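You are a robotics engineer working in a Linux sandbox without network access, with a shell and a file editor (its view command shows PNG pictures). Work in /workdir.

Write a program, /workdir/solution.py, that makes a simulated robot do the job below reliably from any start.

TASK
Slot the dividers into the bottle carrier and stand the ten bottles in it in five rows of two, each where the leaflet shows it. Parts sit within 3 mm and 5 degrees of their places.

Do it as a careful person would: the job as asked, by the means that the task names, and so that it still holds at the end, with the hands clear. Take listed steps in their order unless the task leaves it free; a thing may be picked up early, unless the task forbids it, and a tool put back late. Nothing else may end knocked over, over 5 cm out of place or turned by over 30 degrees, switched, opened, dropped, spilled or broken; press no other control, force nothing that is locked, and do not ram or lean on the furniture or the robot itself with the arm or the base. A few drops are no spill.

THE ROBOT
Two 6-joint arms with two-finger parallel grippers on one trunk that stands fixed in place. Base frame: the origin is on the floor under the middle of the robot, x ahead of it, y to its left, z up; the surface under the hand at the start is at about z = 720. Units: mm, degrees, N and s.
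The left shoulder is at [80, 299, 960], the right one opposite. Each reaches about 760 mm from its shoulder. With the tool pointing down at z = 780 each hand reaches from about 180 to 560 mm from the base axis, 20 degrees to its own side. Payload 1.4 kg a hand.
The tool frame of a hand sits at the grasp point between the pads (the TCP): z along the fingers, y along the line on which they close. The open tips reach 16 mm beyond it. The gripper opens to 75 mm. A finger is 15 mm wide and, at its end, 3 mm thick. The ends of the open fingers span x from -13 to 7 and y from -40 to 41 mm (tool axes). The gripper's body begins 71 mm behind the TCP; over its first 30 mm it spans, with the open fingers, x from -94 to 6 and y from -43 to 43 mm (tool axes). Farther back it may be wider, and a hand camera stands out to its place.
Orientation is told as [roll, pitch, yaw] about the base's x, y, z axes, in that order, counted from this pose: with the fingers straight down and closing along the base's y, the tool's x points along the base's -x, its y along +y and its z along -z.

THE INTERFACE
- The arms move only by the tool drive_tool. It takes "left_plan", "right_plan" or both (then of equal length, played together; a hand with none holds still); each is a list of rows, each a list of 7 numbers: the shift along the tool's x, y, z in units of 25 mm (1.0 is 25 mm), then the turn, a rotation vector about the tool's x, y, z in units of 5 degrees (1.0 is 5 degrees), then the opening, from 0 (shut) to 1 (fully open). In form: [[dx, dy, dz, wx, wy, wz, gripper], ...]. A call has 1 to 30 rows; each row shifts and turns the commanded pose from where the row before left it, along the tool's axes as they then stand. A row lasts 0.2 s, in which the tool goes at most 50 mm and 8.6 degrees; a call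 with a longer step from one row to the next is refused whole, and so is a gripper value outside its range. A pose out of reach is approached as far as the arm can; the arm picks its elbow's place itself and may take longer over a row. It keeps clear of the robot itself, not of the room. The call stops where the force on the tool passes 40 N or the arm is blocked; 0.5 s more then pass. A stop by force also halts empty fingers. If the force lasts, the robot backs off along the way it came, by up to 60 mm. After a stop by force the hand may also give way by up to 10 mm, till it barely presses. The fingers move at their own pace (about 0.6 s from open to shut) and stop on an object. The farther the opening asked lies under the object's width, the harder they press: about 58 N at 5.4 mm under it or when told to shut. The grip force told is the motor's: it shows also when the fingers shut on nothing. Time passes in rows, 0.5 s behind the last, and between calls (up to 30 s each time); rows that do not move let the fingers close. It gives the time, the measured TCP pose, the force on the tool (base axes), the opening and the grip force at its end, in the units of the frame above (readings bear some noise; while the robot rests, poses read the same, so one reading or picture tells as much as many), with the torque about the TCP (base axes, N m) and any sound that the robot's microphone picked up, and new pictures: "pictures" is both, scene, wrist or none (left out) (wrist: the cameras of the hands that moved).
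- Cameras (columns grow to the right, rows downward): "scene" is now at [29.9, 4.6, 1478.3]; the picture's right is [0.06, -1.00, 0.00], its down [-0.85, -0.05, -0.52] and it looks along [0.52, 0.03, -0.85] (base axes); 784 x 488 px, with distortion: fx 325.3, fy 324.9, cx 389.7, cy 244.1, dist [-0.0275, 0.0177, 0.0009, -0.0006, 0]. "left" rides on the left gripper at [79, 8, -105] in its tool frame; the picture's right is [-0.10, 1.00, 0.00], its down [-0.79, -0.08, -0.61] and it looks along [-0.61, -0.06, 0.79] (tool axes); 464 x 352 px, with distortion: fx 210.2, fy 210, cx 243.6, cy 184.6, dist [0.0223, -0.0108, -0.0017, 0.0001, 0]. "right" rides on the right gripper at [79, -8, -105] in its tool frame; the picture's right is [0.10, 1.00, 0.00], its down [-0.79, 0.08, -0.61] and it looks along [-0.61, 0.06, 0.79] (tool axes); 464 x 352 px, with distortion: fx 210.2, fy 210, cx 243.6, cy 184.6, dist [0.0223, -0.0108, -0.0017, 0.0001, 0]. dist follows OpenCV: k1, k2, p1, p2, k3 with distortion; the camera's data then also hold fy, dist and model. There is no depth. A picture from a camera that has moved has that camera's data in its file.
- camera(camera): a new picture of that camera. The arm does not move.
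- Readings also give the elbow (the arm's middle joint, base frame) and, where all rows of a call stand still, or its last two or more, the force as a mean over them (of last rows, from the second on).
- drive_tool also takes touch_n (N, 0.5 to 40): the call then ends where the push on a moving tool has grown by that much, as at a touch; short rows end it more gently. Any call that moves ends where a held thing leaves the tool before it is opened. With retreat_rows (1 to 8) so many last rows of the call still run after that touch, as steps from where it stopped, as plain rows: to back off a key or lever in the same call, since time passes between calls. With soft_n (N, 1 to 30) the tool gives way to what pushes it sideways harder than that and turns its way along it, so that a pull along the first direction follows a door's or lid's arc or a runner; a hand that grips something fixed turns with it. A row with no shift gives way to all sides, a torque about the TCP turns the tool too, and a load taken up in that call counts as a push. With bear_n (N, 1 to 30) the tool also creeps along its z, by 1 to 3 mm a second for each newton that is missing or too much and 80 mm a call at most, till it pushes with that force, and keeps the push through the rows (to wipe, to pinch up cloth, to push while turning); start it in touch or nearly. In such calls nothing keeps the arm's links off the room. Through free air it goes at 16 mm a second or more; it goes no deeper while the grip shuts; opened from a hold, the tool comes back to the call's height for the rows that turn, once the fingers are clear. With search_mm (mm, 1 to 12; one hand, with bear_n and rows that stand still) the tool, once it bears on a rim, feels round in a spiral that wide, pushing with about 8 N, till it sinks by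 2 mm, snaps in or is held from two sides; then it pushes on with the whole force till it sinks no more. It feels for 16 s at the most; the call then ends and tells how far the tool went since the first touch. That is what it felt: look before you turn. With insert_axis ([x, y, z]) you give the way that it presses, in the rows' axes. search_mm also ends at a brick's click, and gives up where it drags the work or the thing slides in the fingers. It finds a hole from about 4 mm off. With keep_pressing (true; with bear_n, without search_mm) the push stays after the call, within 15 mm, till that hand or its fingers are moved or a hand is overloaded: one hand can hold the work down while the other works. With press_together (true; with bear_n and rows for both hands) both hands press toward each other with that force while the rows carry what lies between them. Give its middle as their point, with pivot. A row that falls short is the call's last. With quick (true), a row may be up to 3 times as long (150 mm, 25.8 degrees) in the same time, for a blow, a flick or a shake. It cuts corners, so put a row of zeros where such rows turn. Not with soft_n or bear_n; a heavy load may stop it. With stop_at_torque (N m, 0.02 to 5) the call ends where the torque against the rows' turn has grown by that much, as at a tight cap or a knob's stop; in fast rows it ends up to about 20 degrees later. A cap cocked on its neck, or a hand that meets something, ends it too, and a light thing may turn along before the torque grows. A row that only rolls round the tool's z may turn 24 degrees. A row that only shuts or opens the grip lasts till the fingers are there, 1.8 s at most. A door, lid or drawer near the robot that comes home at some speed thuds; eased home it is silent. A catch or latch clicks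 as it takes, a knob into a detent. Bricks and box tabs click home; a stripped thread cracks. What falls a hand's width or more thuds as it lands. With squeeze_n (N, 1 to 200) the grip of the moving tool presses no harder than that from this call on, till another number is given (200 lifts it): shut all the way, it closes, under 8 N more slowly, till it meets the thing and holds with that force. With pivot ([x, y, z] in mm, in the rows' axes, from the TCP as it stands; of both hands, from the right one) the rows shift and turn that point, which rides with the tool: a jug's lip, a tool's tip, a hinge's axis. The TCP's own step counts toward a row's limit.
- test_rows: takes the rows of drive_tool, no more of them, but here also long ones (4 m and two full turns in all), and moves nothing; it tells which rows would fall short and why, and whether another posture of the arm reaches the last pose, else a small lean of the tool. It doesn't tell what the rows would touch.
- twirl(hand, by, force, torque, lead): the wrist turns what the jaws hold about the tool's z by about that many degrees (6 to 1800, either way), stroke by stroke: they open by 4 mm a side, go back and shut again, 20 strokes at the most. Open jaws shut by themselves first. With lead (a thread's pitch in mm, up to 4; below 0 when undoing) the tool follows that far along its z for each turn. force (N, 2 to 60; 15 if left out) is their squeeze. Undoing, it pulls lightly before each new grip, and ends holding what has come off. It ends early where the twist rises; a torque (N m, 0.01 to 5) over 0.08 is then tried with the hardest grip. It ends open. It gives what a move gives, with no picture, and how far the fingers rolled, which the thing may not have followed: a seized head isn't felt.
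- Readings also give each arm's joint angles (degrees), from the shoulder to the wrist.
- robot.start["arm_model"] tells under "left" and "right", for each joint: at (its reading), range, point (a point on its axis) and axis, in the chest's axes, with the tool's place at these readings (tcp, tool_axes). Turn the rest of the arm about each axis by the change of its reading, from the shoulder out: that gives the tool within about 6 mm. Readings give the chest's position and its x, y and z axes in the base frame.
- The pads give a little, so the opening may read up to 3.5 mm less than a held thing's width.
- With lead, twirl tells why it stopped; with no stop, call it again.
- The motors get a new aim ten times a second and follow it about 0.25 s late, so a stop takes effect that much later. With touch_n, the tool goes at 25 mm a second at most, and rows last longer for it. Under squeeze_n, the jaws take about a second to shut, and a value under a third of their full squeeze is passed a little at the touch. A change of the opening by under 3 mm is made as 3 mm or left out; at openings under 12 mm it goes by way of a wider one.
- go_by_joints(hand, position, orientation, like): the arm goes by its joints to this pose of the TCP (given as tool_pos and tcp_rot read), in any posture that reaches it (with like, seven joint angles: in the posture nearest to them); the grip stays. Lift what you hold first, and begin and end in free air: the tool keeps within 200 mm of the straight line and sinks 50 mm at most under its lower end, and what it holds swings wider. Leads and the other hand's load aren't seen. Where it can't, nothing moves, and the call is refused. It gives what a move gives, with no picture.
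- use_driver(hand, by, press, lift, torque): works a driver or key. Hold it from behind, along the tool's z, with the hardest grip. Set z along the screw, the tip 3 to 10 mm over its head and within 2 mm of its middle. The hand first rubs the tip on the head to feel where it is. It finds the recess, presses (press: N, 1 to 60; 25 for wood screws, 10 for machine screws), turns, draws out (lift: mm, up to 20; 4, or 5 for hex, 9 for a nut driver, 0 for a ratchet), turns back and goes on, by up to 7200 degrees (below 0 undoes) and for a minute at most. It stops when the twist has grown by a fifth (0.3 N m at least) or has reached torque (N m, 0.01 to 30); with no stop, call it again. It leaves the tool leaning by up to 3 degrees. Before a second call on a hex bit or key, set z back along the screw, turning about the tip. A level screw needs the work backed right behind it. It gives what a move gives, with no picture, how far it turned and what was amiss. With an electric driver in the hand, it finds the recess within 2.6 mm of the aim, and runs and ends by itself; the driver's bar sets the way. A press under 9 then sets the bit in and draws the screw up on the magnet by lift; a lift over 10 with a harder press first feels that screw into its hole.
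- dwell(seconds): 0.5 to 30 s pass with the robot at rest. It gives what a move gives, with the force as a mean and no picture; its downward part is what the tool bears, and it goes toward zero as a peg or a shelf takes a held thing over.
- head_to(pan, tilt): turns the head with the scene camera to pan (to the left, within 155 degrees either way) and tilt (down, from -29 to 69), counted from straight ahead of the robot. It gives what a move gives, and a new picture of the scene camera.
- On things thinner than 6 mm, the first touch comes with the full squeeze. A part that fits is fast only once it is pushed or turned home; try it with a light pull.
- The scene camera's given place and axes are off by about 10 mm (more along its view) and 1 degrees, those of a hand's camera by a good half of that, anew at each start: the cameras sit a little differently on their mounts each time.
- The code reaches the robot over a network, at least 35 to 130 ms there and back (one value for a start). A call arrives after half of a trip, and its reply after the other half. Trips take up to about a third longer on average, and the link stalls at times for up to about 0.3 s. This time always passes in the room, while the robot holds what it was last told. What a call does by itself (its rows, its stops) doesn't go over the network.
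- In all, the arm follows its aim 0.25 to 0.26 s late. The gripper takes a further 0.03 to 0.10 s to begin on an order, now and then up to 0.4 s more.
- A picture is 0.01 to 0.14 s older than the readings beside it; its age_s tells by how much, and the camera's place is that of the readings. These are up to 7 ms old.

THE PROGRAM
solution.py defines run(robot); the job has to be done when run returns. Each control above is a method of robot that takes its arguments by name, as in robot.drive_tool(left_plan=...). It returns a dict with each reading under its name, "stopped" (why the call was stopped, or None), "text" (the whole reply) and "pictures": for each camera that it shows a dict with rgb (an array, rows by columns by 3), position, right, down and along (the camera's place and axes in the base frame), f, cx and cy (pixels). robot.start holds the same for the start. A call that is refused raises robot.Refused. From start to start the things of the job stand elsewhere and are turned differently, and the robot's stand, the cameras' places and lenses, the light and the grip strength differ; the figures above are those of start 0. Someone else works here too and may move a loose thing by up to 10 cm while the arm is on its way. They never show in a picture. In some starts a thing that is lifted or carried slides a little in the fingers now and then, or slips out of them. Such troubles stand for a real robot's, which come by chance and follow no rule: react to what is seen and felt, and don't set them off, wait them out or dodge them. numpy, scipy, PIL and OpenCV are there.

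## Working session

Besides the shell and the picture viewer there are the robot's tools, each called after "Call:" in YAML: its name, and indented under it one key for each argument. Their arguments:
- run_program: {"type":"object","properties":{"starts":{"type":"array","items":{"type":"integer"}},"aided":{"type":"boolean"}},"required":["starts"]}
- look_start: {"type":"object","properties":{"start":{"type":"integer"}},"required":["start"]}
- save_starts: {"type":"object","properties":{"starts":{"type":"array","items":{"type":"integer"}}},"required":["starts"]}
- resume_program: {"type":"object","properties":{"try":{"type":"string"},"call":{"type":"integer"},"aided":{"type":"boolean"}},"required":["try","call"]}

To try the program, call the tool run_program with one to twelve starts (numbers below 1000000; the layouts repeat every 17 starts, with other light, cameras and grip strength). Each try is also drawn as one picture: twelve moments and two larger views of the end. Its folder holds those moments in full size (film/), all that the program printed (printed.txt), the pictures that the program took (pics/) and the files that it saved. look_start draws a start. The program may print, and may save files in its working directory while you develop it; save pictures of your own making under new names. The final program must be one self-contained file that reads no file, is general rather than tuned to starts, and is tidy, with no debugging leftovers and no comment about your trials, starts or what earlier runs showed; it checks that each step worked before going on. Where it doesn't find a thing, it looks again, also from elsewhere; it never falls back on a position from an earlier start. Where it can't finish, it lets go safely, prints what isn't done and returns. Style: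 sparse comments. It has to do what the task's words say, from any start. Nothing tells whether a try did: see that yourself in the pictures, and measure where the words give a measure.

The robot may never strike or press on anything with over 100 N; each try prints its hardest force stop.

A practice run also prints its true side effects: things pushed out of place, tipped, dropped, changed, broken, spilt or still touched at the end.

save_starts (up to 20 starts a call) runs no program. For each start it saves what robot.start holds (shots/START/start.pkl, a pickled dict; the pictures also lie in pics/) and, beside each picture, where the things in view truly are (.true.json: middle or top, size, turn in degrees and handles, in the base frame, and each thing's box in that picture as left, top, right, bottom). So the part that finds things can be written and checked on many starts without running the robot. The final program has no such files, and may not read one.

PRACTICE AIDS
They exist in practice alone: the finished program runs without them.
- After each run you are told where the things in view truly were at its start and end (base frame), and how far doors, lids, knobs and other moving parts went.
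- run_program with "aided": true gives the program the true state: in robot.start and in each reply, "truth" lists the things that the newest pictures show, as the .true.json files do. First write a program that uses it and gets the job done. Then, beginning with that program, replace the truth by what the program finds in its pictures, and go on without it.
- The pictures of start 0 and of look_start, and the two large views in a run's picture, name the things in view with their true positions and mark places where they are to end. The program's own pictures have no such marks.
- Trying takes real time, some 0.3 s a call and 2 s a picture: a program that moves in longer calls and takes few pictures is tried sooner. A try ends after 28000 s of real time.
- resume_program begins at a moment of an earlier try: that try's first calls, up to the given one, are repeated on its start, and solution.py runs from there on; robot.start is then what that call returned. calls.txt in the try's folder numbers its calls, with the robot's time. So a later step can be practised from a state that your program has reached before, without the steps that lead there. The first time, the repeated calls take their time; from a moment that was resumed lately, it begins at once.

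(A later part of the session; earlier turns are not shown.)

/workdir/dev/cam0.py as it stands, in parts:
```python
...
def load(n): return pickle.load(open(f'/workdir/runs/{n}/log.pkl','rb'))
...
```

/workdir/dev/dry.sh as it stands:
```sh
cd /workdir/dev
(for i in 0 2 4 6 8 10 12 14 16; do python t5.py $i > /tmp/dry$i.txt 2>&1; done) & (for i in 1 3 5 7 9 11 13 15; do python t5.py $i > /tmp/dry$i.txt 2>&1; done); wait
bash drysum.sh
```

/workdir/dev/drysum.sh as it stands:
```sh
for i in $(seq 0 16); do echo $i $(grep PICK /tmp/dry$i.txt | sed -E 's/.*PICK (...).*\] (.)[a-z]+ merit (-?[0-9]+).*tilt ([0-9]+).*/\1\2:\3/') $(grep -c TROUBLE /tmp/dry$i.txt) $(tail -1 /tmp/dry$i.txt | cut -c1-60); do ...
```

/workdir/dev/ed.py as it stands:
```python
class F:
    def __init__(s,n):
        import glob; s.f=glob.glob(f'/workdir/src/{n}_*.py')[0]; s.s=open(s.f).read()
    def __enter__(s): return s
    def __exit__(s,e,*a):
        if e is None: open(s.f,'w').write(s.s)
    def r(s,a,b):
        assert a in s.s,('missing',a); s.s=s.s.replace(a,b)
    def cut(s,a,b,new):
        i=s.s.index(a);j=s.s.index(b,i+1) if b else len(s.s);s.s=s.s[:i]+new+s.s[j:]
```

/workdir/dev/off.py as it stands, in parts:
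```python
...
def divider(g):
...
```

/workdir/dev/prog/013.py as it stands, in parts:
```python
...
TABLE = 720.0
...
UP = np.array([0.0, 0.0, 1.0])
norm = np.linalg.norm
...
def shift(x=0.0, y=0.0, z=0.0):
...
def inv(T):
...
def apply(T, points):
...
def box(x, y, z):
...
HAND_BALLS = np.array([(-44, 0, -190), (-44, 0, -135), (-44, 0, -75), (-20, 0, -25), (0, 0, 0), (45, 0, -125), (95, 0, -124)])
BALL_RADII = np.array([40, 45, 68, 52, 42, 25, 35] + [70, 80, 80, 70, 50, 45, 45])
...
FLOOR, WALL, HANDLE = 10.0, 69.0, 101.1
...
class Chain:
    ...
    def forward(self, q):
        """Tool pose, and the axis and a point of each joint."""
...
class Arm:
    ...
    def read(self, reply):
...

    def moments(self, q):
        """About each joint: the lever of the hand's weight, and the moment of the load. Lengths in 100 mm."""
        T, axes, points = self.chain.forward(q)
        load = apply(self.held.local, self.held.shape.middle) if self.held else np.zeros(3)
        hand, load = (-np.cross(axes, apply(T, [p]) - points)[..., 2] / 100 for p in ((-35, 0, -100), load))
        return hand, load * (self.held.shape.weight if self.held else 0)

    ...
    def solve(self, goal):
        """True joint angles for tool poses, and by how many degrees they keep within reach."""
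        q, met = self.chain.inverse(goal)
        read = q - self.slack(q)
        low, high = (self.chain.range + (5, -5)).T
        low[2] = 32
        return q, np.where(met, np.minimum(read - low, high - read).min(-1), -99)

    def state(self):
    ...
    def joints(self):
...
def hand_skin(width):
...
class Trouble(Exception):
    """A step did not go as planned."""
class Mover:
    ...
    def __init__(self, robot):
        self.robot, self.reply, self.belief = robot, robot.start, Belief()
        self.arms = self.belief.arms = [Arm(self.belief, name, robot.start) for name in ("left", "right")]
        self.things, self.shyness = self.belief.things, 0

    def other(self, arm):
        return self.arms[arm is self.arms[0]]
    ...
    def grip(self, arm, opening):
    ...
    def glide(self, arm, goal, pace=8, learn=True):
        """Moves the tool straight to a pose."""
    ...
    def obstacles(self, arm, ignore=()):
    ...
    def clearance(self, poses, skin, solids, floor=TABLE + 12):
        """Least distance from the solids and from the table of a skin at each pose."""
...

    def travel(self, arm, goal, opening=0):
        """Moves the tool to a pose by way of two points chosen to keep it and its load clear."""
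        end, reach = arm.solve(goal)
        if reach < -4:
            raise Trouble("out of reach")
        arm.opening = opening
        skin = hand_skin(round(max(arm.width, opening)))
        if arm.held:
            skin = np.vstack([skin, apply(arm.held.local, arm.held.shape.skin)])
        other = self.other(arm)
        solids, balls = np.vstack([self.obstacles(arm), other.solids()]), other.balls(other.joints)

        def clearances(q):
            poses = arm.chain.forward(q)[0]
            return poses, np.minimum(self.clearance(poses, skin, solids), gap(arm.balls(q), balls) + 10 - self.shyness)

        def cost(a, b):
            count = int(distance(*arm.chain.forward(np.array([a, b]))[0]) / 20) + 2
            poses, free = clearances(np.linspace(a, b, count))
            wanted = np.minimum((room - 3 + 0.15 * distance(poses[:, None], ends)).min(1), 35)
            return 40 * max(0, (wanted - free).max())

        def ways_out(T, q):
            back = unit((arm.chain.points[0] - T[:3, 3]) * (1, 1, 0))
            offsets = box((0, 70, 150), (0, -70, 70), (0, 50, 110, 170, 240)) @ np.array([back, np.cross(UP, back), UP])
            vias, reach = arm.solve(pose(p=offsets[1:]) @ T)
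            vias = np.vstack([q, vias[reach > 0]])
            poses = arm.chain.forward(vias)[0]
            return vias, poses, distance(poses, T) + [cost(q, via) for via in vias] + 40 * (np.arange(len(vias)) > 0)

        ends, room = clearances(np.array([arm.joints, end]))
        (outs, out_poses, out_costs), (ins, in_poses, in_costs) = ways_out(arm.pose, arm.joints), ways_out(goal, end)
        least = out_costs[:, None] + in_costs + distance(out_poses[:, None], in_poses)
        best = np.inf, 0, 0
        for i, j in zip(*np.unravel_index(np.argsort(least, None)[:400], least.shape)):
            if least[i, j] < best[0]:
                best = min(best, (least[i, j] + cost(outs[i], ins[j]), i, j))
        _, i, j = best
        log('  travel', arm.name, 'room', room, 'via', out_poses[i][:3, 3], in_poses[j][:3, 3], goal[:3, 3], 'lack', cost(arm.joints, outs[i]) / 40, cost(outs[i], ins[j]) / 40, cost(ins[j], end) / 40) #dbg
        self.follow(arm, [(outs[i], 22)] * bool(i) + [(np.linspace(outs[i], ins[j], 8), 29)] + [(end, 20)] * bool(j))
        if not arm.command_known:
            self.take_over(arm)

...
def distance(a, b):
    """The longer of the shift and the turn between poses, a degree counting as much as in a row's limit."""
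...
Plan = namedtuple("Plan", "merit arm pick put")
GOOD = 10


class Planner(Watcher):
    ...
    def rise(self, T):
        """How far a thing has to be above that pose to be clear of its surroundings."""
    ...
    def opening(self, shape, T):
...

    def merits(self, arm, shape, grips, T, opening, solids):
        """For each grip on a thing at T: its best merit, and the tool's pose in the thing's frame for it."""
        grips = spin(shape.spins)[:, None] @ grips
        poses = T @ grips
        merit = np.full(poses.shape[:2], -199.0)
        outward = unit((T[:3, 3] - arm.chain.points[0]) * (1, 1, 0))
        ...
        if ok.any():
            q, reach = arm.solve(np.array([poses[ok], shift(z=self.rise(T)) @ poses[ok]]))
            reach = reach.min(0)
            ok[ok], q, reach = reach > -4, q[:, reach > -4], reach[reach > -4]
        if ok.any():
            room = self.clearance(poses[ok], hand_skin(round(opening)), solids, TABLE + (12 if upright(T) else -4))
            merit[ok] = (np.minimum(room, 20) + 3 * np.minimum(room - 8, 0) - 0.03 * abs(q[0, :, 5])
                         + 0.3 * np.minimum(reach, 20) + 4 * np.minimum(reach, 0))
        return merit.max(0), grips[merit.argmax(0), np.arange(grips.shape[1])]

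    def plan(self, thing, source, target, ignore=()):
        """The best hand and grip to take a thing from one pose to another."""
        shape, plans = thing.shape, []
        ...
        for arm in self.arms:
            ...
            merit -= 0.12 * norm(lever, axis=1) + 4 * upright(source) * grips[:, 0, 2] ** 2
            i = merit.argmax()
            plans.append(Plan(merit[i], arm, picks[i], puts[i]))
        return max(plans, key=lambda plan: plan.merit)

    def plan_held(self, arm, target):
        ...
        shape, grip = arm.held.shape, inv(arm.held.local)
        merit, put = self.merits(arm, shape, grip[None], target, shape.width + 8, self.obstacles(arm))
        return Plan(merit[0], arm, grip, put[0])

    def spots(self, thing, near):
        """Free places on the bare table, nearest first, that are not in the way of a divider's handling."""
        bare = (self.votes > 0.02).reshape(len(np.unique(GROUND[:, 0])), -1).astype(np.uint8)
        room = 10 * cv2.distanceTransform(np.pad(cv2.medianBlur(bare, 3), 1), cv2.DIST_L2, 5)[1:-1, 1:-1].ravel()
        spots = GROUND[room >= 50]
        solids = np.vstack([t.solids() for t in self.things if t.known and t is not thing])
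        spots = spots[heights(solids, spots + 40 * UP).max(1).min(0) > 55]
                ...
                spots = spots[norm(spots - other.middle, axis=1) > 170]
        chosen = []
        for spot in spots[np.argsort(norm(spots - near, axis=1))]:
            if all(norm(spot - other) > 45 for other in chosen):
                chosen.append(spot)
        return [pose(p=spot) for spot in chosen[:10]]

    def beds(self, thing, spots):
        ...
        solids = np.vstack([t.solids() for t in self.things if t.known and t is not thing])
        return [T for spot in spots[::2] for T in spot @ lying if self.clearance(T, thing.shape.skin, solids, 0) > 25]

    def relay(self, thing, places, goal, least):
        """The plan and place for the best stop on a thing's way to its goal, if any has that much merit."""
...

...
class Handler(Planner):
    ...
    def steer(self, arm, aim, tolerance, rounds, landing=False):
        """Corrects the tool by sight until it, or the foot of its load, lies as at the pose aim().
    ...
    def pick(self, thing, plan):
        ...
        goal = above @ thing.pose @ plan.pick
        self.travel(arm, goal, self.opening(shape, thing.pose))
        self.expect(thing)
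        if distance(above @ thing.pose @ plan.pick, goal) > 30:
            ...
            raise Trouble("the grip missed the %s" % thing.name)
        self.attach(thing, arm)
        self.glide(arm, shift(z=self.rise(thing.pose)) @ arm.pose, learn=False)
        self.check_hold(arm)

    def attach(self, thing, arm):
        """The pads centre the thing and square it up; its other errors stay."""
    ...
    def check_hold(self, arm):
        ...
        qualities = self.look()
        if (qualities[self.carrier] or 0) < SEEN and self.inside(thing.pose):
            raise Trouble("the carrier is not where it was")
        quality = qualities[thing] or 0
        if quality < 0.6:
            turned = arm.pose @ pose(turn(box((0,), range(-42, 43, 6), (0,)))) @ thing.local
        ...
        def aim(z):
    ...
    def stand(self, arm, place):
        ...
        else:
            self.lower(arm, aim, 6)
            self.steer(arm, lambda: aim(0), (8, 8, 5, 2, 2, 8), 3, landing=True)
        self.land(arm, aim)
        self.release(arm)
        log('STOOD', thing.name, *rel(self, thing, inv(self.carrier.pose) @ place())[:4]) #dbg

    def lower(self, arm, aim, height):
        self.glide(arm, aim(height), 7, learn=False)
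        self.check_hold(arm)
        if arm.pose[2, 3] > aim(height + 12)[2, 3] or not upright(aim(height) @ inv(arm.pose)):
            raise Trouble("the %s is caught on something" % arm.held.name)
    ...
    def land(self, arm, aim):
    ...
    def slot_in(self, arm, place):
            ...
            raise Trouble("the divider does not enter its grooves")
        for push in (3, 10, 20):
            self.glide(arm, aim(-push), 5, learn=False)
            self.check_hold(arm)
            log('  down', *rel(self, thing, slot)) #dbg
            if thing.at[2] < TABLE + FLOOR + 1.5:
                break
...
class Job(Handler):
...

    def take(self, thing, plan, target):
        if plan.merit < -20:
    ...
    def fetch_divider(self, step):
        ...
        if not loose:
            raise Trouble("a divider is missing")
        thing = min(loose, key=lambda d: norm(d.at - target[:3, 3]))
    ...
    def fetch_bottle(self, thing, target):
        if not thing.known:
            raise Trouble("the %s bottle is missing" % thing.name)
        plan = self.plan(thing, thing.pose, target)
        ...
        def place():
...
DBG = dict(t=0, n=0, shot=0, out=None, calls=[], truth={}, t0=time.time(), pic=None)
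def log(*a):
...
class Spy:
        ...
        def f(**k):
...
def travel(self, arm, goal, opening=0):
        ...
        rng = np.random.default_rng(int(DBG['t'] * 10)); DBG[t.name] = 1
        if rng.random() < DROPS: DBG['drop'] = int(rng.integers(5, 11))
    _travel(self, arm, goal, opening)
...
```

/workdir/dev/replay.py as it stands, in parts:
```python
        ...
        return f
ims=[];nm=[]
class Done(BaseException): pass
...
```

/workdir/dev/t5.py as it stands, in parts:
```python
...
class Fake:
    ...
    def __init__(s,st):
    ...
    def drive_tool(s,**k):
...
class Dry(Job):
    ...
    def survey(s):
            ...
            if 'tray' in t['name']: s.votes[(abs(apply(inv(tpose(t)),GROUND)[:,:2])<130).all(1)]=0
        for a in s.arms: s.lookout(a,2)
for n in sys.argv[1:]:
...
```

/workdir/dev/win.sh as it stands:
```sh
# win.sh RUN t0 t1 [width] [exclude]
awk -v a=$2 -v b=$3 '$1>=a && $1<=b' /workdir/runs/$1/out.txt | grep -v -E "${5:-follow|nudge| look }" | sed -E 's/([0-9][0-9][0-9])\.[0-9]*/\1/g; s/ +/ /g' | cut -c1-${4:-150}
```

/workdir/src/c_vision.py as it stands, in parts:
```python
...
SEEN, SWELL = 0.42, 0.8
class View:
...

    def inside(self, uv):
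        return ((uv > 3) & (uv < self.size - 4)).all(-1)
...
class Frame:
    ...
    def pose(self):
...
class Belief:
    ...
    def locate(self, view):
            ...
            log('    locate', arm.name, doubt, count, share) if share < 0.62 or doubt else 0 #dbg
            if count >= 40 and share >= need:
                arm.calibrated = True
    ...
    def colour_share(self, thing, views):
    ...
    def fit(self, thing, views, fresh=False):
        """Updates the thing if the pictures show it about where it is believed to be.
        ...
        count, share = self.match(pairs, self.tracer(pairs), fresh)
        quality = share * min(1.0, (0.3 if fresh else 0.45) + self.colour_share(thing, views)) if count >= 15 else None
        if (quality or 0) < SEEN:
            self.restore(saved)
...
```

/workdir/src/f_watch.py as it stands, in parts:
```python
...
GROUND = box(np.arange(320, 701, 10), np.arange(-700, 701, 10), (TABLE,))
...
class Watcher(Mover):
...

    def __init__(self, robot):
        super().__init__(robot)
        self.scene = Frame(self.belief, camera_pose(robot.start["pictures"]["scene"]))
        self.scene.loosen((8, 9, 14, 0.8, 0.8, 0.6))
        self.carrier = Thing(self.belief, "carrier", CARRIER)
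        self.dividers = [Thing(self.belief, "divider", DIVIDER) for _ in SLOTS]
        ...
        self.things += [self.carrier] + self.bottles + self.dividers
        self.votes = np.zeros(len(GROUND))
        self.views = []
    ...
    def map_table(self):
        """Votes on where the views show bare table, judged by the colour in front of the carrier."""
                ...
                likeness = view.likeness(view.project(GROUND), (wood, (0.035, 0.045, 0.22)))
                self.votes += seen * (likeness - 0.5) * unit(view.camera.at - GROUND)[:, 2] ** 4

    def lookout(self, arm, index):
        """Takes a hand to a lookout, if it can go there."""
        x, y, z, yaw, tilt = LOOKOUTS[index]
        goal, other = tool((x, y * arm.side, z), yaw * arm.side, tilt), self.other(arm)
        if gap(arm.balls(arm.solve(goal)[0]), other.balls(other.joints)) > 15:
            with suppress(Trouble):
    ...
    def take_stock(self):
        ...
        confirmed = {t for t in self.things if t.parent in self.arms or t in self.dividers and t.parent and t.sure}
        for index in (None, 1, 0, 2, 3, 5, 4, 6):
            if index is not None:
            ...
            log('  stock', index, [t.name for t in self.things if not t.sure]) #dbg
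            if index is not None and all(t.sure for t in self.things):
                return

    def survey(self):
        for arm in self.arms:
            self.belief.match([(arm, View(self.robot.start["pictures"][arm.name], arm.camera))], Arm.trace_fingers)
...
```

View /workdir/v/m.png

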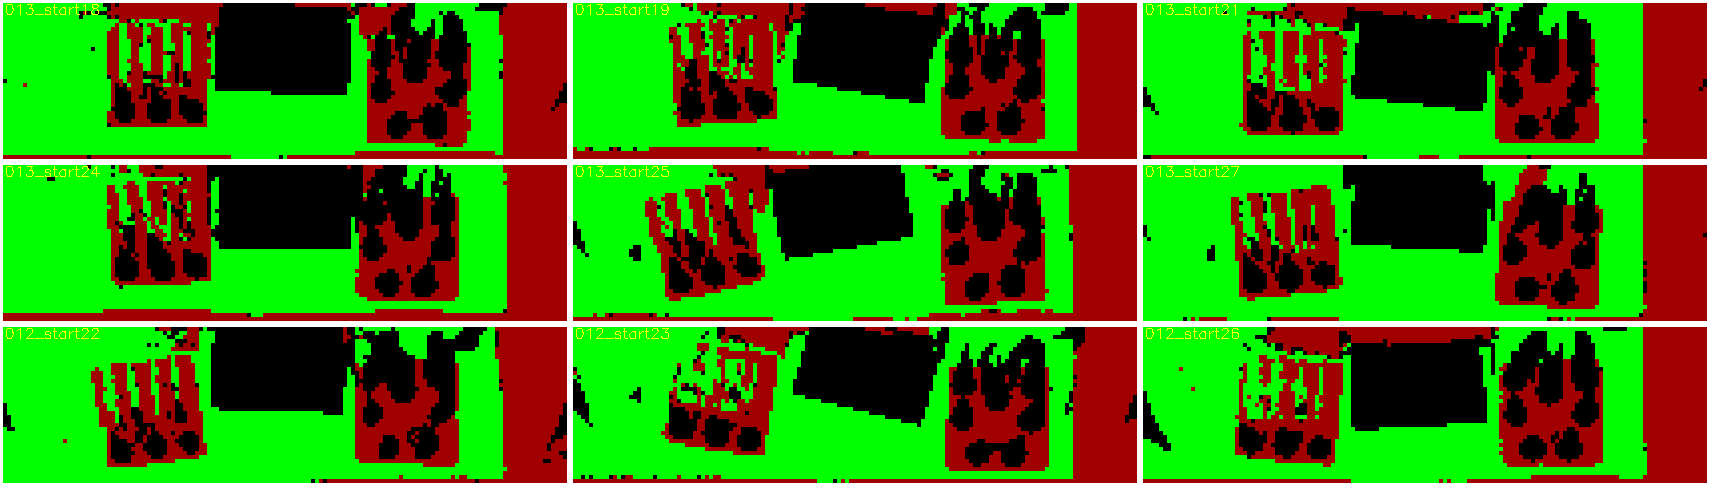

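```bash
cd /workdir/dev && bash win.sh 013_start27 888 975 150 "nudge| look |follow|steer" | head -32; python replay.py 013_start27 $(awk '$1>=900 && $1<=955' ../runs/013_start27/out.txt | grep -B1 " hold " | grep shot | awk '{print $3}' | tail -3 | paste -sd,) 1.1 rs
```

```text
890 shot 180 call 802
890 stock 1 []
890 STEP rescue grey 1 69.83
890 spot [ 430 -130 720] 25.52 18.55
890 PICK grey [ 504 -177 730] right merit 25.52 at [ -0. -3. 127] tilt 63.0
890 travel right room [60. 16.56] via [ 372 -199 1001] [ 505 -157 938] [ 505 -157 888] lack 0.0 0.0 0.0
899 shot 181 call 807
902 shot 182 call 809
903 gripped 47.8 50.5 57.0
907 shot 183 call 814
907 hold 0.67 slid [1.12 0.39 0.23] [-0.7 -0.59 0. ] w 47.8 
907 travel right room [14.36 28. ] via [ 439 -177 995] [ 368 -160 998] [ 431 -131 888] lack 0.0 0.0 0.0
922 shot 184 call 820
922 hold 0.76 slid [ 0.94 -37.59 -5.63] [-15.76 -1.26 0.08] w 47.7 
922 travel right room [ 9.52 28. ] via [ 369 -158 996] [ 363 -157 1008] [ 427 -127 898] lack 0.0 0.0 0.0
938 shot 185 call 826
938 hold 0.62 slid [ 0.1 34.57 15.69] [15.71 0.99 -0.82] w 47.7 
938 travel right room [23.09 28. ] via [ 399 -64.93 1012] [ 368 -160 937] [ 431 -131 887] lack 0.0 0.0 0.0
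954 shot 186 call 832
954 hold 0.75 slid [ 1.01 -37.65 -5.65] [-15.81 -1.24 0.22] w 47.7 
954 TROUBLE the place of the grey keeps moving
960 shot 187 call 837
960 stock None []
960 travel left room [59.91 59.62] via [ 370 201 1001] [ 370 200 1000] [ 370 200 1000] lack 0.0 0.0 0.0
962 shot 188 call 841
962 stock 1 []
962 STEP grey bottle 2 inf
962 travel right room [16.48 10.61] via [ 462 -193 1021 ] [ 488 -191 1024] [524 -99.21 974] lack 0.0 0.0 0.0Traceback (most recent call last):
  File "/workdir/dev/replay.py", line 39, in <module>
    try: _run(Spy(Rep()))
         ~~~~^^^^^^^^^^^^
  File "prog", line 1829, in run
  File "prog", line 1802, in work
  File "prog", line 1769, in attempt
  File "prog", line 1731, in do
  File "prog", line 1556, in stand
  File "prog", line 1548, in carry
  File "prog", line 1891, in travel
  File "prog", line 1055, in travel
  File "prog", line 982, in follow
  File "prog", line 944, in drive
  File "prog", line 1874, in f
  File "prog", line 1870, in drop
  File "/workdir/dev/replay.py", line 18, in f
    s.i+=1;n,kk,r=C[s.i];assert n==name,(s.i,n,name)
                                ^^^^^^^
AssertionError: (396, 'go_by_joints', 'drive_tool')
```

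View /workdir/v/m.png

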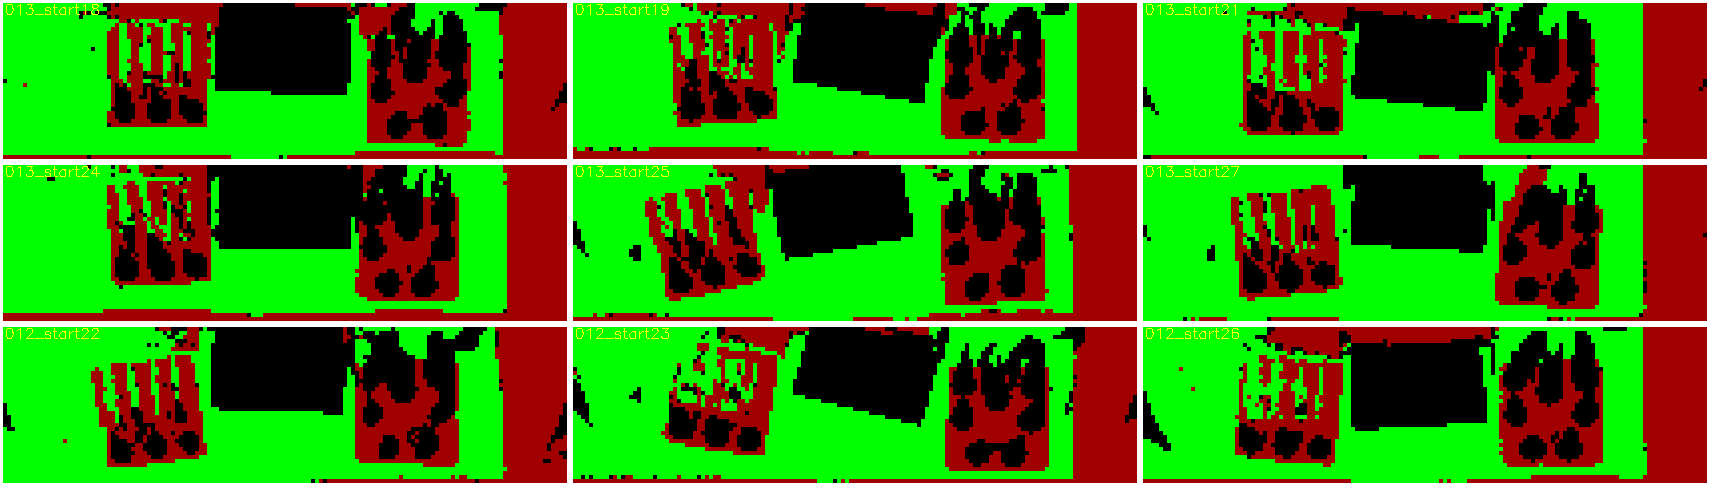

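```bash
cd /workdir/dev && python - <<'E'
s=open('replay.py').read()
if 'Spy.drop' not in s: s=s.replace("ims=[];nm=[]","Spy.drop=lambda s,k:(DBG.pop('drop'),s.r.drive_tool(**k))[1]\nims=[];nm=[]")
open('replay.py','w').write(s)
E
grep -E "^(922|938|954)\..*(follow| look)" ../runs/013_start27/out.txt | cut -c1-170; python - <<'E'
import pickle
C=pickle.load(open('/workdir/runs/013_start27/calls.pkl','rb'))
for n,k,r in C[810:833]:
    if n=='drive_tool': print(r['time_s'],r['right_tool_pos'],r['right_tcp_rot'],r['right_joint angles'])
E
python replay.py 013_start27 183,184,185 1.1 rs
```

```text
922.7    follow right 62 grey short [ 0.12 -0.21 -0.65  0.31  0.55 -0.06] way [-1  1 -1 -1  1 -1] err [ 0.47  2.22 -0.77]
922.7   look carr:50 blac:67 pink:81 gree:79 blue:79 cora:65 lila:75 purp:77 whit:73 yell:77 divi:84 divi:61 grey:31
938.5    follow right 61 grey short [ 0.1  -0.08 -0.18  0.01  0.14  0.07] way [ 1  1 -1 -1 -1  1] err [ 0.98 -0.79 -0.21]
938.5   look carr:54 blac:66 pink:77 gree:74 blue:76 cora:71 lila:72 purp:77 whit:74 yell:71 divi:53 divi:74 grey:43
954.1    follow right 60 grey short [ 0.06 -0.14 -0.32 -0.36  0.39 -0.3 ] way [-1  1 -1 -1  1 -1] err [ 0.87  1.89 -1.28]
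954.1   look carr:50 blac:66 pink:81 gree:75 blue:78 cora:66 lila:75 purp:75 whit:77 yell:78 divi:84 divi:58 grey:31
903.8 [512.4, -155.6, 852.0] [0.2, 51.9, -94.2] [-1.7, 50.2, 0.0, 86.0, 40.3, 38.2, 94.3]
907.4 [512.7, -154.5, 940.2] [0.1, 52.0, -94.2] [-1.6, 41.7, 0.0, 79.4, 55.3, 38.1, 94.4]
914.8 [316.1, -194.1, 890.5] [-11.1, 11.4, 15.9] [26.2, 25.9, 0.0, 97.3, 70.0, 98.9, 10.2]
921.4 [423.7, -131.1, 909.6] [-9.3, 64.6, 121.5] [49.6, 43.5, 0.0, 94.0, 58.7, 153.8, -67.6]
922.7 [433.8, -124.5, 893.0] [-10.4, 64.5, 120.6] [49.1, 47.1, 0.0, 91.6, 55.9, 154.1, -69.0]
930.8 [294.5, -206.8, 914.2] [-11.6, 14.2, 20.2] [27.0, 21.3, 0.0, 99.4, 74.8, 99.9, 6.7]
937.4 [430.2, -126.9, 901.7] [2.1, 45.3, -79.6] [3.7, 35.2, 0.0, 95.6, 53.0, 44.8, 82.6]
938.5 [433.7, -126.6, 896.7] [2.2, 45.6, -79.7] [3.7, 36.3, 0.0, 95.1, 52.2, 44.5, 82.8]
946.5 [311.2, -142.8, 868.6] [-10.9, 5.0, 15.2] [34.1, 26.6, 0.0, 99.4, 62.3, 98.7, 19.1]
953.1 [433.0, -125.9, 891.5] [-9.8, 64.3, 121.7] [49.1, 46.5, 0.0, 93.0, 54.2, 153.9, -70.2]
954.1 [433.3, -125.4, 892.2] [-9.7, 64.3, 121.9] [49.1, 46.4, 0.0, 92.9, 54.2, 154.0, -70.5]
```

View /workdir/v/m.png

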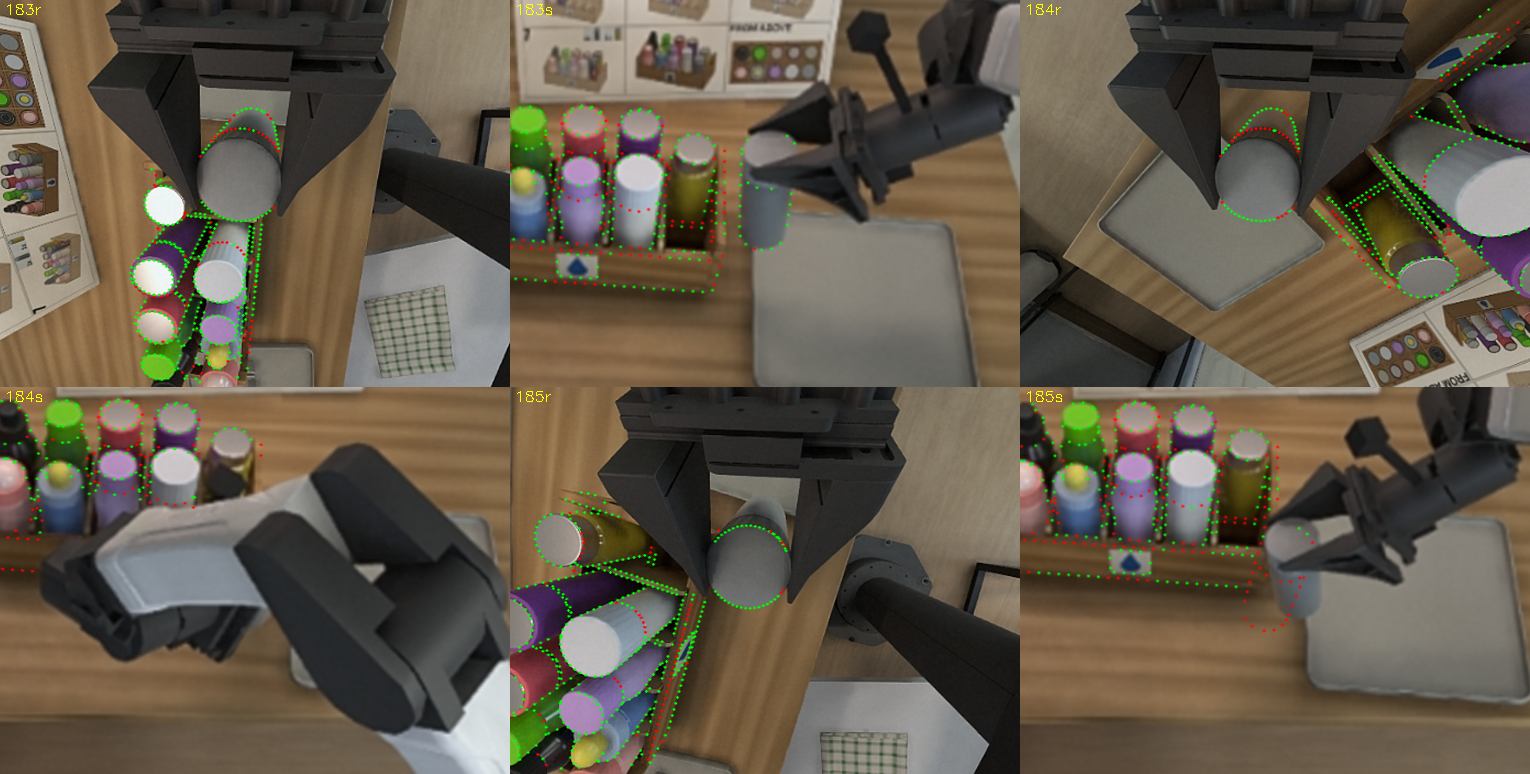

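```bash
cd /workdir/dev && cat > e4.py <<'E'
from ed import F
with F('c') as f:
    f.r('''        quality = share * min(1.0, (0.3 if fresh else 0.45) + self.colour_share(thing, views)) if count >= 15 else None
''','''        colour = 1 if thing.parent in self.arms else (0.3 if fresh else 0.45) + self.colour_share(thing, views)
        quality = share * min(colour, 1) if count >= 15 else None
''')
    f.r("if count >= 40 and share >= need:","if count >= 40 and share >= need or arm.calibrated and count >= 20 and share >= 0.7:")
with F('d') as f:
    f.r('''        return q, np.where(met, np.minimum(read - low, high - read).min(-1), -99)
''','''        x, _, z = np.moveaxis(apply(self.chain.forward(read)[0], HAND_BALLS), -1, 0)
        off_trunk = x - BALL_RADII[:len(HAND_BALLS)] - np.interp(z, (950, 1070), (150, 110))
        return q, np.where(met, np.concatenate([read - low, high - read, off_trunk / 2], -1).min(-1), -99)
''')
with F('e') as f:
    f.r('''self.belief.things, 0
''','''self.belief.things, 0
        self.brink = np.zeros((0, 3))
''')
    f.r('''    def travel(self''','''    def risk(self, points):
        """By how much points lie nearer to the table's edge than is safe for a thing that may fall."""
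        return (points[..., :2] @ self.brink[:, :2].T + self.brink[:, 2] + 130).max(-1, initial=0)

    def travel(self''')
    f.r("to keep it and its load clear.","to keep it clear and its load over the table.")
    f.r('''            return 40 * max(0, (wanted - free).max())
''','''            risk = self.risk((poses @ arm.held.local @ pose(p=arm.held.shape.middle))[:, :3, 3]) if arm.held else 0 * free
            steps = norm(np.diff(poses[:, :2, 3], axis=0), axis=1)
            return 40 * max(0, (wanted - free).max()) + steps @ ((risk[1:] + risk[:-1]) / 60) ** 2
''')
    f.r('''box((0, 70, 150), (0, -70, 70), (0, 50, 110, 170, 240)) @ np.array([back, np.cross(UP, back), UP])
            vias, reach = arm.solve(pose(p=offsets[1:]) @ T)
''','''box((0, 70, 150) + (-70,) * int(T[0, 3] < 480), (0, -70, 70), (0, 50, 110, 170, 240))[1:]
            vias, reach = arm.solve(pose(p=offsets @ np.array([back, np.cross(UP, back), UP])) @ T)
''')
with F('f') as f:
    f.r("self.votes = np.zeros(len(GROUND))","self.votes, self.room = np.zeros((2, len(GROUND)))")
    f.r('''[:, 2] ** 4
''','''[:, 2] ** 4
        bare = cv2.medianBlur((self.votes > 0.02).reshape(len(np.unique(GROUND[:, 0])), -1).astype(np.uint8), 3)
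        self.room = 10 * cv2.distanceTransform(np.pad(bare, 1), cv2.DIST_L2, 5)[1:-1, 1:-1].ravel()
        if (self.room >= 20).sum() > 200:
            inner = GROUND[self.room >= 20]
            self.brink = ConvexHull((inner[:, None] + box((-15, 150), (-15, 15), (0,))).reshape(-1, 3)[:, :2]).equations
''')
    f.r('''        for index in (None, 1, 0''','''        confirmed |= {t for t in self.things if t.sure and not t.known}
        lost = {}
        for index in (None, 1, 0''')
    f.r('''            if index is not None and all(t.sure for t in self.things):
                return
''','''            if index is not None and all(t.sure for t in self.things):
                return
        for thing in lost:
            thing.known, thing.sure = (self.belief.fit(thing, self.views) or 0) >= SEEN, True
''')
with F('g') as f:
    f.r('''    def inside(self''','''    def __init__(self, robot):
        super().__init__(robot)
        self.bad_grips, self.bad_spots = [], []

    def inside(self''')
    f.r("- 0.03 * abs(q[0, :, 5])","- 0.03 * abs(q[0, :, 5] - roll)")
    f.r("def merits(self, arm, shape, grips, T, opening, solids):","def merits(self, arm, shape, grips, T, opening, solids, roll=0):")
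    f.r('''            i = merit.argmax()
''','''            merit -= 9 * sum(distance(source @ picks, T) < 70 for hand, T in self.bad_grips if hand is arm)
            i = merit.argmax()
''')
    f.r('''        merit, put = self.merits(arm, shape, grip[None], target, shape.width + 8, self.obstacles(arm))
''','''        target = target if shape.round else shift(z=SLIDE) @ target
        roll = np.clip(arm.joints[5], -60, 60) * (grip[2, 0] > 0)
        merit, put = self.merits(arm, shape, grip[None], target, shape.width + 8, self.obstacles(arm), roll)
''')
    f.r("GOOD = 10\n","GOOD = 10\nSLIDE = 20  # a divider may be let go this far above its seat\n")
    f.cut("        bare = (self.votes","        solids = np.vstack",'''        spots = GROUND[self.room >= 50]
''')
    f.r("nearest first, that are","near and safe ones first, that are")
    f.r('''        chosen = []
''','''        for bad in self.bad_spots:
            spots = spots[norm((spots - bad)[:, :2], axis=1) > 35]
        chosen = []
''')
    f.r("np.argsort(norm(spots - near, axis=1))","np.argsort(norm(spots - near, axis=1) + 3 * self.risk(spots))")
    f.r("chosen[:10]","chosen[:14]")
    f.cut("        return [T for spot in spots[::2]","    def relay",'''        beds = [T for spot in spots for T in spot @ lying if self.clearance(T, thing.shape.skin, solids, 0) > 20]
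        spines = [apply(T, np.outer((0, 0.5, 1.5, 2), thing.shape.middle)) for T in beds]
        return [T for T, p in zip(beds, spines) if self.room[norm(GROUND - p[:, None], axis=2).argmin(1)].min() >= 30]

''')
with F('h') as f:
    f.r('''        if (qualities[self.carrier] or 0) < SEEN and self.inside(thing.pose):
            raise Trouble("the carrier is not where it was")
        quality = qualities[thing] or 0
''','''        if qualities[self.carrier] is not None and qualities[self.carrier] < SEEN and self.inside(thing.pose):
            raise Trouble("the carrier is not where it was")
        if (quality := qualities[thing]) is None:
            log('  hold out of sight') #dbg
            return
''')
    f.r('''        self.travel(arm, goal, self.opening(shape, thing.pose))
''','''        self.bad_grips.append((arm, thing.pose @ plan.pick))
        self.travel(arm, goal, self.opening(shape, thing.pose))
''')
    f.r('''        self.attach(thing, arm)
''','''        self.bad_grips.clear()
        self.attach(thing, arm)
''')
    f.r('''        else:
            self.lower(arm, aim, 6)
            self.steer(arm, lambda: aim(0), (8, 8, 5, 2, 2, 8), 3, landing=True)
        self.land(arm, aim)
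''','''            self.land(arm, aim)
        else:
            self.bad_spots.append(apply(place(), thing.shape.middle))
            self.lower(arm, aim, 8)
            self.steer(arm, lambda: aim(0), (8, 8, 6, 2, 2, 8), 3, landing=True)
            self.land(arm, aim)
            self.bad_spots.pop()
''')
    f.r('''        for push in (3, 10, 20):
            self.glide(arm, aim(-push), 5, learn=False)
''','''        low = np.clip(TABLE + 10 - apply(aim(0), hand_skin(5))[:, 2].min(), 0, SLIDE)
        for push in (3, 10, 20):
            self.glide(arm, aim(low - push), 5, learn=False)
''')
    f.r("TABLE + FLOOR + 1.5:","TABLE + FLOOR + low + 1.5:")
with F('i') as f:
    f.r('''            raise Trouble("a divider is missing")''','''            raise self.missing(self.dividers)''')
    f.r('''            raise Trouble("the %s bottle is missing" % thing.name)''','''            raise self.missing([thing])''')
    f.r('''    def take(self''','''    def missing(self, things):
        for thing in things:
            thing.sure = thing.known
        return Trouble("the %s is missing" % things[0].name)

    def take(self''')
with F('z') as f:
    f.r("rng.integers(5, 11)","rng.integers(5, 9)")
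E
python e4.py; python - <<'E'
s=open('/workdir/dev/t5.py').read()
s=s.replace("        for a in s.arms: s.lookout(a,2)","        s.map_table()\n        for a in s.arms: s.lookout(a,2)")
open('/workdir/dev/t5.py','w').write(s)
E
bash dry.sh | cut -c1-200; grep -E "spot|PICK" /tmp/dry2.txt | head -14 | cut -c1-90; grep -h -A1 "hold" /tmp/dry2.txt | grep travel | cut -c1-170 | head -3
```

```text
0 corl:30 divl:25 pinl:28 divl:23 whil:30 divl:20 divr:24 whil:30 divl:21 blar:26 pinl:17 grer:17 blur:16 corr:22 lilr:21 purr:17 whil:16 yelr:21 grer:17 0 cpu 11.534453392028809
1 corl:30 divl:25 pinl:28 divl:24 whil:30 divl:23 divl:17 blar:25 pinl:17 grer:21 blur:17 corl:20 lilr:23 purr:26 whir:20 yelr:24 grer:18 0 cpu 10.35830807685852
2 corl:30 divl:25 pinl:29 divl:23 whil:29 divl:23 divl:17 blar:24 pinl:17 grer:23 blur:17 corl:21 lilr:22 purr:27 whil:18 yelr:27 grer:18 0 cpu 10.774860382080078
3 corl:30 divl:25 pinl:29 divl:23 whil:29 divl:23 divl:17 blar:23 pinl:18 grer:18 blur:17 corl:20 lilr:23 purr:27 whil:18 yelr:26 grer:18 0 cpu 10.345493793487549
4 corl:30 divl:27 pinl:27 divl:26 whil:30 divl:24 divl:21 blar:25 pinl:17 grer:23 blur:17 corl:21 lilr:23 purr:28 whir:20 yelr:27 grer:18 0 cpu 10.423227310180664
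5 corl:30 divl:25 pinl:29 divl:23 whil:29 divl:23 divl:17 blar:22 pinl:18 grer:18 blur:17 corl:21 lilr:23 purr:27 whil:18 yelr:22 grer:18 0 cpu 10.477981567382812
6 corl:30 divl:23 pinl:28 divl:23 whil:29 divl:22 divl:17 blar:20 pinl:18 grer:18 blur:17 corl:21 lilr:22 purr:27 whil:18 yelr:27 grer:18 0 cpu 11.003634452819824
7 corl:30 divl:26 pinl:28 divl:24 whil:29 divl:23 divl:17 blar:25 pinl:17 grer:17 blur:18 corl:20 lilr:23 purr:26 whil:18 yelr:19 grer:18 0 cpu 10.764722347259521
8 corl:28 divl:26 pinl:29 divl:23 whil:30 divl:22 divl:12 blar:26 pinl:19 grer:17 blur:17 corl:21 lilr:22 purr:21 whil:18 yelr:23 grer:18 0 cpu 10.633233308792114
9 corl:30 divl:26 pinl:28 divl:26 whil:30 divl:22 divl:17 blar:26 pinl:17 grer:23 blur:18 corl:21 lilr:23 purr:27 whir:20 yelr:24 grer:18 0 cpu 10.392506837844849
10 corl:30 divl:25 pinl:29 divl:23 whil:29 divl:23 divl:17 blar:20 pinl:18 grer:17 blur:16 corl:21 lilr:23 purr:27 whil:18 yelr:22 grer:18 0 cpu 10.61925196647644
11 corl:29 divl:23 pinl:29 divl:23 whil:30 divl:24 divl:20 blar:16 pinl:17 grer:23 blur:18 corl:21 lilr:22 purr:28 whil:19 yelr:28 grer:19 0 cpu 10.717806577682495
12 corl:30 divl:25 pinl:28 divl:23 whil:29 divl:23 divl:17 blar:26 pinl:17 grer:22 blur:17 corl:20 lilr:23 purr:27 whil:18 yelr:23 grer:18 0 cpu 10.436851024627686
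13 corl:30 divl:27 pinl:28 divl:26 whil:29 divl:24 divl:21 blar:25 pinl:17 grer:23 blur:17 corl:21 lilr:22 purr:28 whil:18 yelr:27 grer:18 0 cpu 10.907912254333496
14 corl:30 divl:26 pinl:28 divl:25 whil:29 divl:22 divl:17 blar:26 pinl:17 grer:23 blur:17 corl:21 lilr:23 purr:27 whil:18 yelr:23 grer:18 0 cpu 10.420199394226074
15 corl:30 divl:26 pinl:28 divl:26 whil:30 divl:22 divl:18 blar:26 pinl:17 grer:23 blur:18 corl:21 lilr:23 purr:27 whir:20 yelr:23 grer:18 0 cpu 10.495997905731201
16 corl:30 divl:26 pinl:27 divl:25 whil:29 divl:23 divl:18 blar:25 pinl:17 grer:23 blur:17 corl:21 lilr:23 purr:27 whil:18 yelr:23 grer:18 0 cpu 10.888121843338013
  4.8   spot [480. 500. 720.] 30.47 28.16
  4.8 PICK coral [437. 242. 724.] left merit 30.47 at [  1.03  -2.82 141.82] tilt 14.0
 30.8 PICK divider [559. 262. 724.] left merit 25.83 at [ 0.  0. 61.] tilt 25.0
 69.8   spot [530. 220. 720.] 29.03 24.55
 69.8 PICK pink [430. 328. 724.] left merit 29.03 at [  3.    -0.   114.82] tilt 14.0
103.2 PICK divider [555. 312. 724.] left merit 23.54 at [ 0.  0. 61.] tilt 40.0
143.6   spot [560. 510. 720.] 29.81 28.98
143.6 PICK white [424. 414. 724.] left merit 29.81 at [ -2.82  -1.03 139.39] tilt 28.0
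177.2 PICK divider [551. 362. 724.] left merit 23.52 at [ 0.  0. 61.] tilt 40.0
222.6 PICK divider [547. 412. 724.] left merit 17.91 at [ 0.  0. 61.] tilt 50.0
272.6 PICK black [ 398. -381.  724.] right merit 24.48 at [ -1.5    2.6  126.08] tilt 70.0
323.6 PICK pink [525.99 220.68 720.  ] left merit 17.93 at [ -2.82   1.03 111.24] tilt 56.
367.6 PICK green [ 571. -251.  724.] right merit 23.26 at [  3.    -0.   137.06] tilt 49.0
410.6 PICK blue [ 399. -291.  724.] right merit 17.59 at [  2.82  -1.03 110.68] tilt 42.0
 14.6   travel left room [32. 28.] via [423.34 173.24 955.81] [477.39 498.5  951.82] [477.39 498.5  901.82] lack 3.41 28.34 0.0
 82.2   travel left room [30.89 28.  ] via [428.02 330.26 988.82] [527.04 220.52 924.82] [527.04 220.52 874.82] lack 5.31 1.07 0.0
156.8   travel left room [31.98 28.  ] via [421.02 413.3  953.37] [ 519.75  417.31 1009.38] [557.16 508.96 899.38] lack 0.37 6.29 11.23
```

```bash
cd /workdir/dev && cat > e5.py <<'E'
from ed import F
with F('e') as f:
    f.cut("        def cost(a, b):","        def ways_out",'''        def cost(a, b):
            count = int(distance(*arm.chain.forward(np.array([a, b]))[0]) / 20) + 2
            poses, free = clearances(np.linspace(a, b, count))
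            wanted = np.minimum((room - 3 + 0.15 * distance(poses[:, None], ends)).min(1), 35)
            lack = max(0, (wanted - free).max())
            track = apply(poses, [load])[:, 0, :2]
            risk = self.risk((track[1:] + track[:-1]) / 2) * bool(arm.held)
            DBG['lack'] = round(lack), round(risk.max()) #dbg
            return 40 * lack + 0.3 * lack ** 3 + norm(np.diff(track, axis=0), axis=1) @ (risk / 35) ** 2

''')
    f.r('''        skin = hand_skin(round(max(arm.width, opening)))
''','''        skin, load = hand_skin(round(max(arm.width, opening))), arm.load()
''')
    f.r("cost(arm.joints, outs[i]) / 40, cost(outs[i], ins[j]) / 40, cost(ins[j], end) / 40)","[(cost(*ab), DBG['lack'])[1] for ab in ((arm.joints, outs[i]), (outs[i], ins[j]), (ins[j], end))])")
with F('d') as f:
    f.r('''        load = apply(self.held.local, self.held.shape.middle) if self.held else np.zeros(3)
''','')
    f.r("((-35, 0, -100), load))","((-35, 0, -100), self.load()))")
    f.r('''    def moments(''','''    def load(self):
        return apply(self.held.local, self.held.shape.middle) if self.held else np.zeros(3)

    def moments(''')
with F('f') as f:
    f.r('''        bare = cv2.medianBlur''','''        for divider in self.dividers:
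            self.votes -= divider.known * (abs(apply(inv(divider.pose), GROUND)[:, :2]) < (90, 40)).all(1)
        bare = cv2.medianBlur''')
with F('g') as f:
    f.r('''            q, reach = arm.solve(np.array([poses[ok], shift(z=self.rise(T)) @ poses[ok]]))
            reach = reach.min(0)
            ok[ok], q, reach = reach > -4, q[:, reach > -4], reach[reach > -4]
''','''            q, reach = arm.solve(np.array([shift(z=z) @ poses[ok] for z in (0, self.rise(T), 205)]))
            possible = reach[:2].min(0) > -4
            ok[ok], q, reach, high = possible, q[:, possible], reach[:2, possible].min(0), reach[2, possible] > 0
''')
    f.r("+ 4 * np.minimum(reach, 0))","+ 4 * np.minimum(reach, 0) - 3 * ~high * (not self.inside(T)))")
E
python e5.py; bash dry.sh | cut -c1-200 | sed -n '1p;4p;9p;12p'; grep -c TROUBLE /tmp/dry*.txt | tr '\n' ' ' | sed 's/.tmp.dry//g'; cat > lack.py <<'E'
import sys,re
for f in sys.argv[1:]:
    out=[]
    for l in open(f):
        if ' PICK ' in l: n=l.split()[2]
        if ' travel ' in l:
            v=eval(l.split('lack')[1]);a=max(x[0] for x in v);b=max(x[1] for x in v)
            if a>6 or b>75: out.append('%s@%s:%d/%d'%(globals().get('n','')[:4],l.split()[0].split('.')[0],a,b))
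    print(f[-22:],*out[:12])
E
echo; python lack.py /tmp/dry*.txt
```

```text
0 corl:30 divl:25 pinl:26 divl:23 whil:28 divl:20 divr:24 pinl:29 divl:26 blar:26 pinl:17 grer:17 blur:16 corr:22 lilr:21 purr:17 whil:16 yelr:21 grer:17 0 cpu 16.087844610214233
3 corl:29 divl:25 pinl:25 divl:23 whil:28 divl:23 divl:17 blar:23 pinl:16 grer:18 blur:17 corl:20 lilr:23 purr:27 whil:18 yelr:26 grer:18 0 cpu 15.183173894882202
8 corl:27 divl:26 pinl:27 divl:23 whil:28 divl:22 divl:12 blar:26 pinl:19 grer:17 blur:17 corl:21 lilr:22 purr:21 whil:18 yelr:23 grer:18 0 cpu 15.147524356842041
11 corl:28 divl:23 pinl:28 divl:23 whil:29 divl:24 divl:20 blar:16 pinl:17 grer:23 blur:18 corl:21 lilr:22 purr:28 whil:19 yelr:28 grer:19 0 cpu 21.301819562911987
0.txt:0 1.txt:0 10.txt:0 11.txt:0 12.txt:0 13.txt:0 14.txt:0 15.txt:0 16.txt:0 2.txt:0 3.txt:0 4.txt:0 5.txt:0 6.txt:0 7.txt:0 8.txt:0 9.txt:0 
/tmp/dry0.txt pink@78:11/46 blac@352:0/82 blue@497:1/82 whit@660:11/65
/tmp/dry1.txt whit@160:3/96 blac@293:0/79 blue@435:2/77
/tmp/dry10.txt whit@159:7/79 blac@287:0/82
/tmp/dry11.txt pink@85:0/85 whit@158:0/77 blac@289:1/82 pink@339:0/91 blue@427:2/82
/tmp/dry12.txt cora@14:5/83 pink@84:6/85 whit@160:4/89 blac@290:0/77
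/tmp/dry13.txt pink@84:0/86 blac@294:1/81 blue@435:3/79
/tmp/dry14.txt pink@84:13/106 blac@295:3/86 blue@434:3/85
/tmp/dry15.txt pink@84:13/110 whit@159:0/82 blac@292:1/83 blue@432:4/79
/tmp/dry16.txt whit@161:0/93
/tmp/dry2.txt
/tmp/dry3.txt cora@15:5/82 pink@84:13/81 whit@158:6/78
/tmp/dry4.txt pink@84:7/58 whit@159:1/96 blac@293:0/77 blue@434:3/77
/tmp/dry5.txt whit@160:7/63
/tmp/dry6.txt pink@85:2/91 blac@295:0/82 blue@438:3/79
/tmp/dry7.txt whit@159:0/91
/tmp/dry8.txt blac@293:0/78 blue@439:2/82
/tmp/dry9.txt pink@84:7/61 whit@159:0/89
```

```bash
cd /workdir/dev && for i in 15 14 1; do grep -E "spot|PICK|travel" /tmp/dry$i.txt | awk '$1<165' | grep -B1 -A2 -E "PICK (pink|white|coral)" | grep -v -E "^--" | awk 'NR%4!=3' | sed -E 's/([0-9][0-9][0-9])\.[0-9]*/\1/g; s/ +/ /g' | cut -c1-150; echo; done
```

```text
 5.0 spot [480 500 720] 29.66 28.48
 5.0 PICK coral [411 250 724] left merit 29.66 at [ 1.93 -2.3 140] tilt 28.0
 15.0 travel left room [31.98 28. ] via [ 407 249 1014] [ 507 435 1070] [477 498 900] lack [(5, 62), (3, 56), (0, 0)]
 71.4 spot [560 490 720] 25.64 24.57
 71.4 PICK pink [422 335 724] left merit 25.64 at [ -1.5 2.6 114] tilt 21.0
 84.8 travel left room [31.67 28. ] via [357 256 928] [516 398 984] [557 488 874] lack [(0, 110), (0, 109), (13, 0)]
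146 spot [510 570 720] 28.23 28.23
146 PICK white [433 420 724] left merit 28.23 at [ -2.3 -1.93 138] tilt 42.0
159 travel left room [31.97 28. ] via [ 384 330 1012] [ 508 567 1068] [508 567 898] lack [(0, 82), (0, 80), (0, 3)]

 5.0 spot [480 500 720] 29.78 25.57
 5.0 PICK coral [409 257 724] left merit 29.78 at [ 1.93 -2.3 140] tilt 28.0
 15.0 travel left room [31.98 28. ] via [397 187 954] [ 507 435 1070] [477 498 900] lack [(0, 73), (1, 67), (2, 0)]
 71.6 spot [560 490 720] 25.67 23.64
 71.6 PICK pink [425 342 724] left merit 25.67 at [ -1.5 2.6 114] tilt 21.0
 84.8 travel left room [31.76 28. ] via [361 262 928] [516 398 984] [557 488 874] lack [(0, 106), (4, 104), (13, 0)]
146 spot [510 570 720] 28.25 28.24
146 PICK white [441 426 724] left merit 28.25 at [ -2.3 -1.93 138] tilt 42.0
159 travel left room [29.29 28. ] via [ 393 336 1012] [ 508 567 1068] [508 567 898] lack [(0, 74), (0, 71), (0, 3)]

 4.8 spot [480 480 720] 29.55 26.93
 4.8 PICK coral [438 223 724] left merit 29.55 at [ 1.03 -2.82 140] tilt 28.0
 14.8 travel left room [31.98 28. ] via [ 421 155 1014] [ 477 478 1070] [477 478 900] lack [(1, 48), (0, 45), (0, 0)]
 71.8 spot [560 480 720] 25.47 23.3
 71.8 PICK pink [440 309 724] left merit 25.47 at [ -1.03 2.82 113] tilt 28.0
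 85.2 travel left room [31.73 28. ] via [439 236 927] [ 515 390 1043] [556 480 873] lack [(4, 34), (5, 31), (1, 0)]
147 spot [480 560 720] 28.43 27.59
147 PICK white [442 395 724] left merit 28.43 at [ -2.6 -1.5 139] tilt 35.0
160 travel left room [31.98 28. ] via [ 371 377 1073] [ 439 619 1009] [476 560 899] lack [(0, 95), (3, 96), (0, 42)]
```

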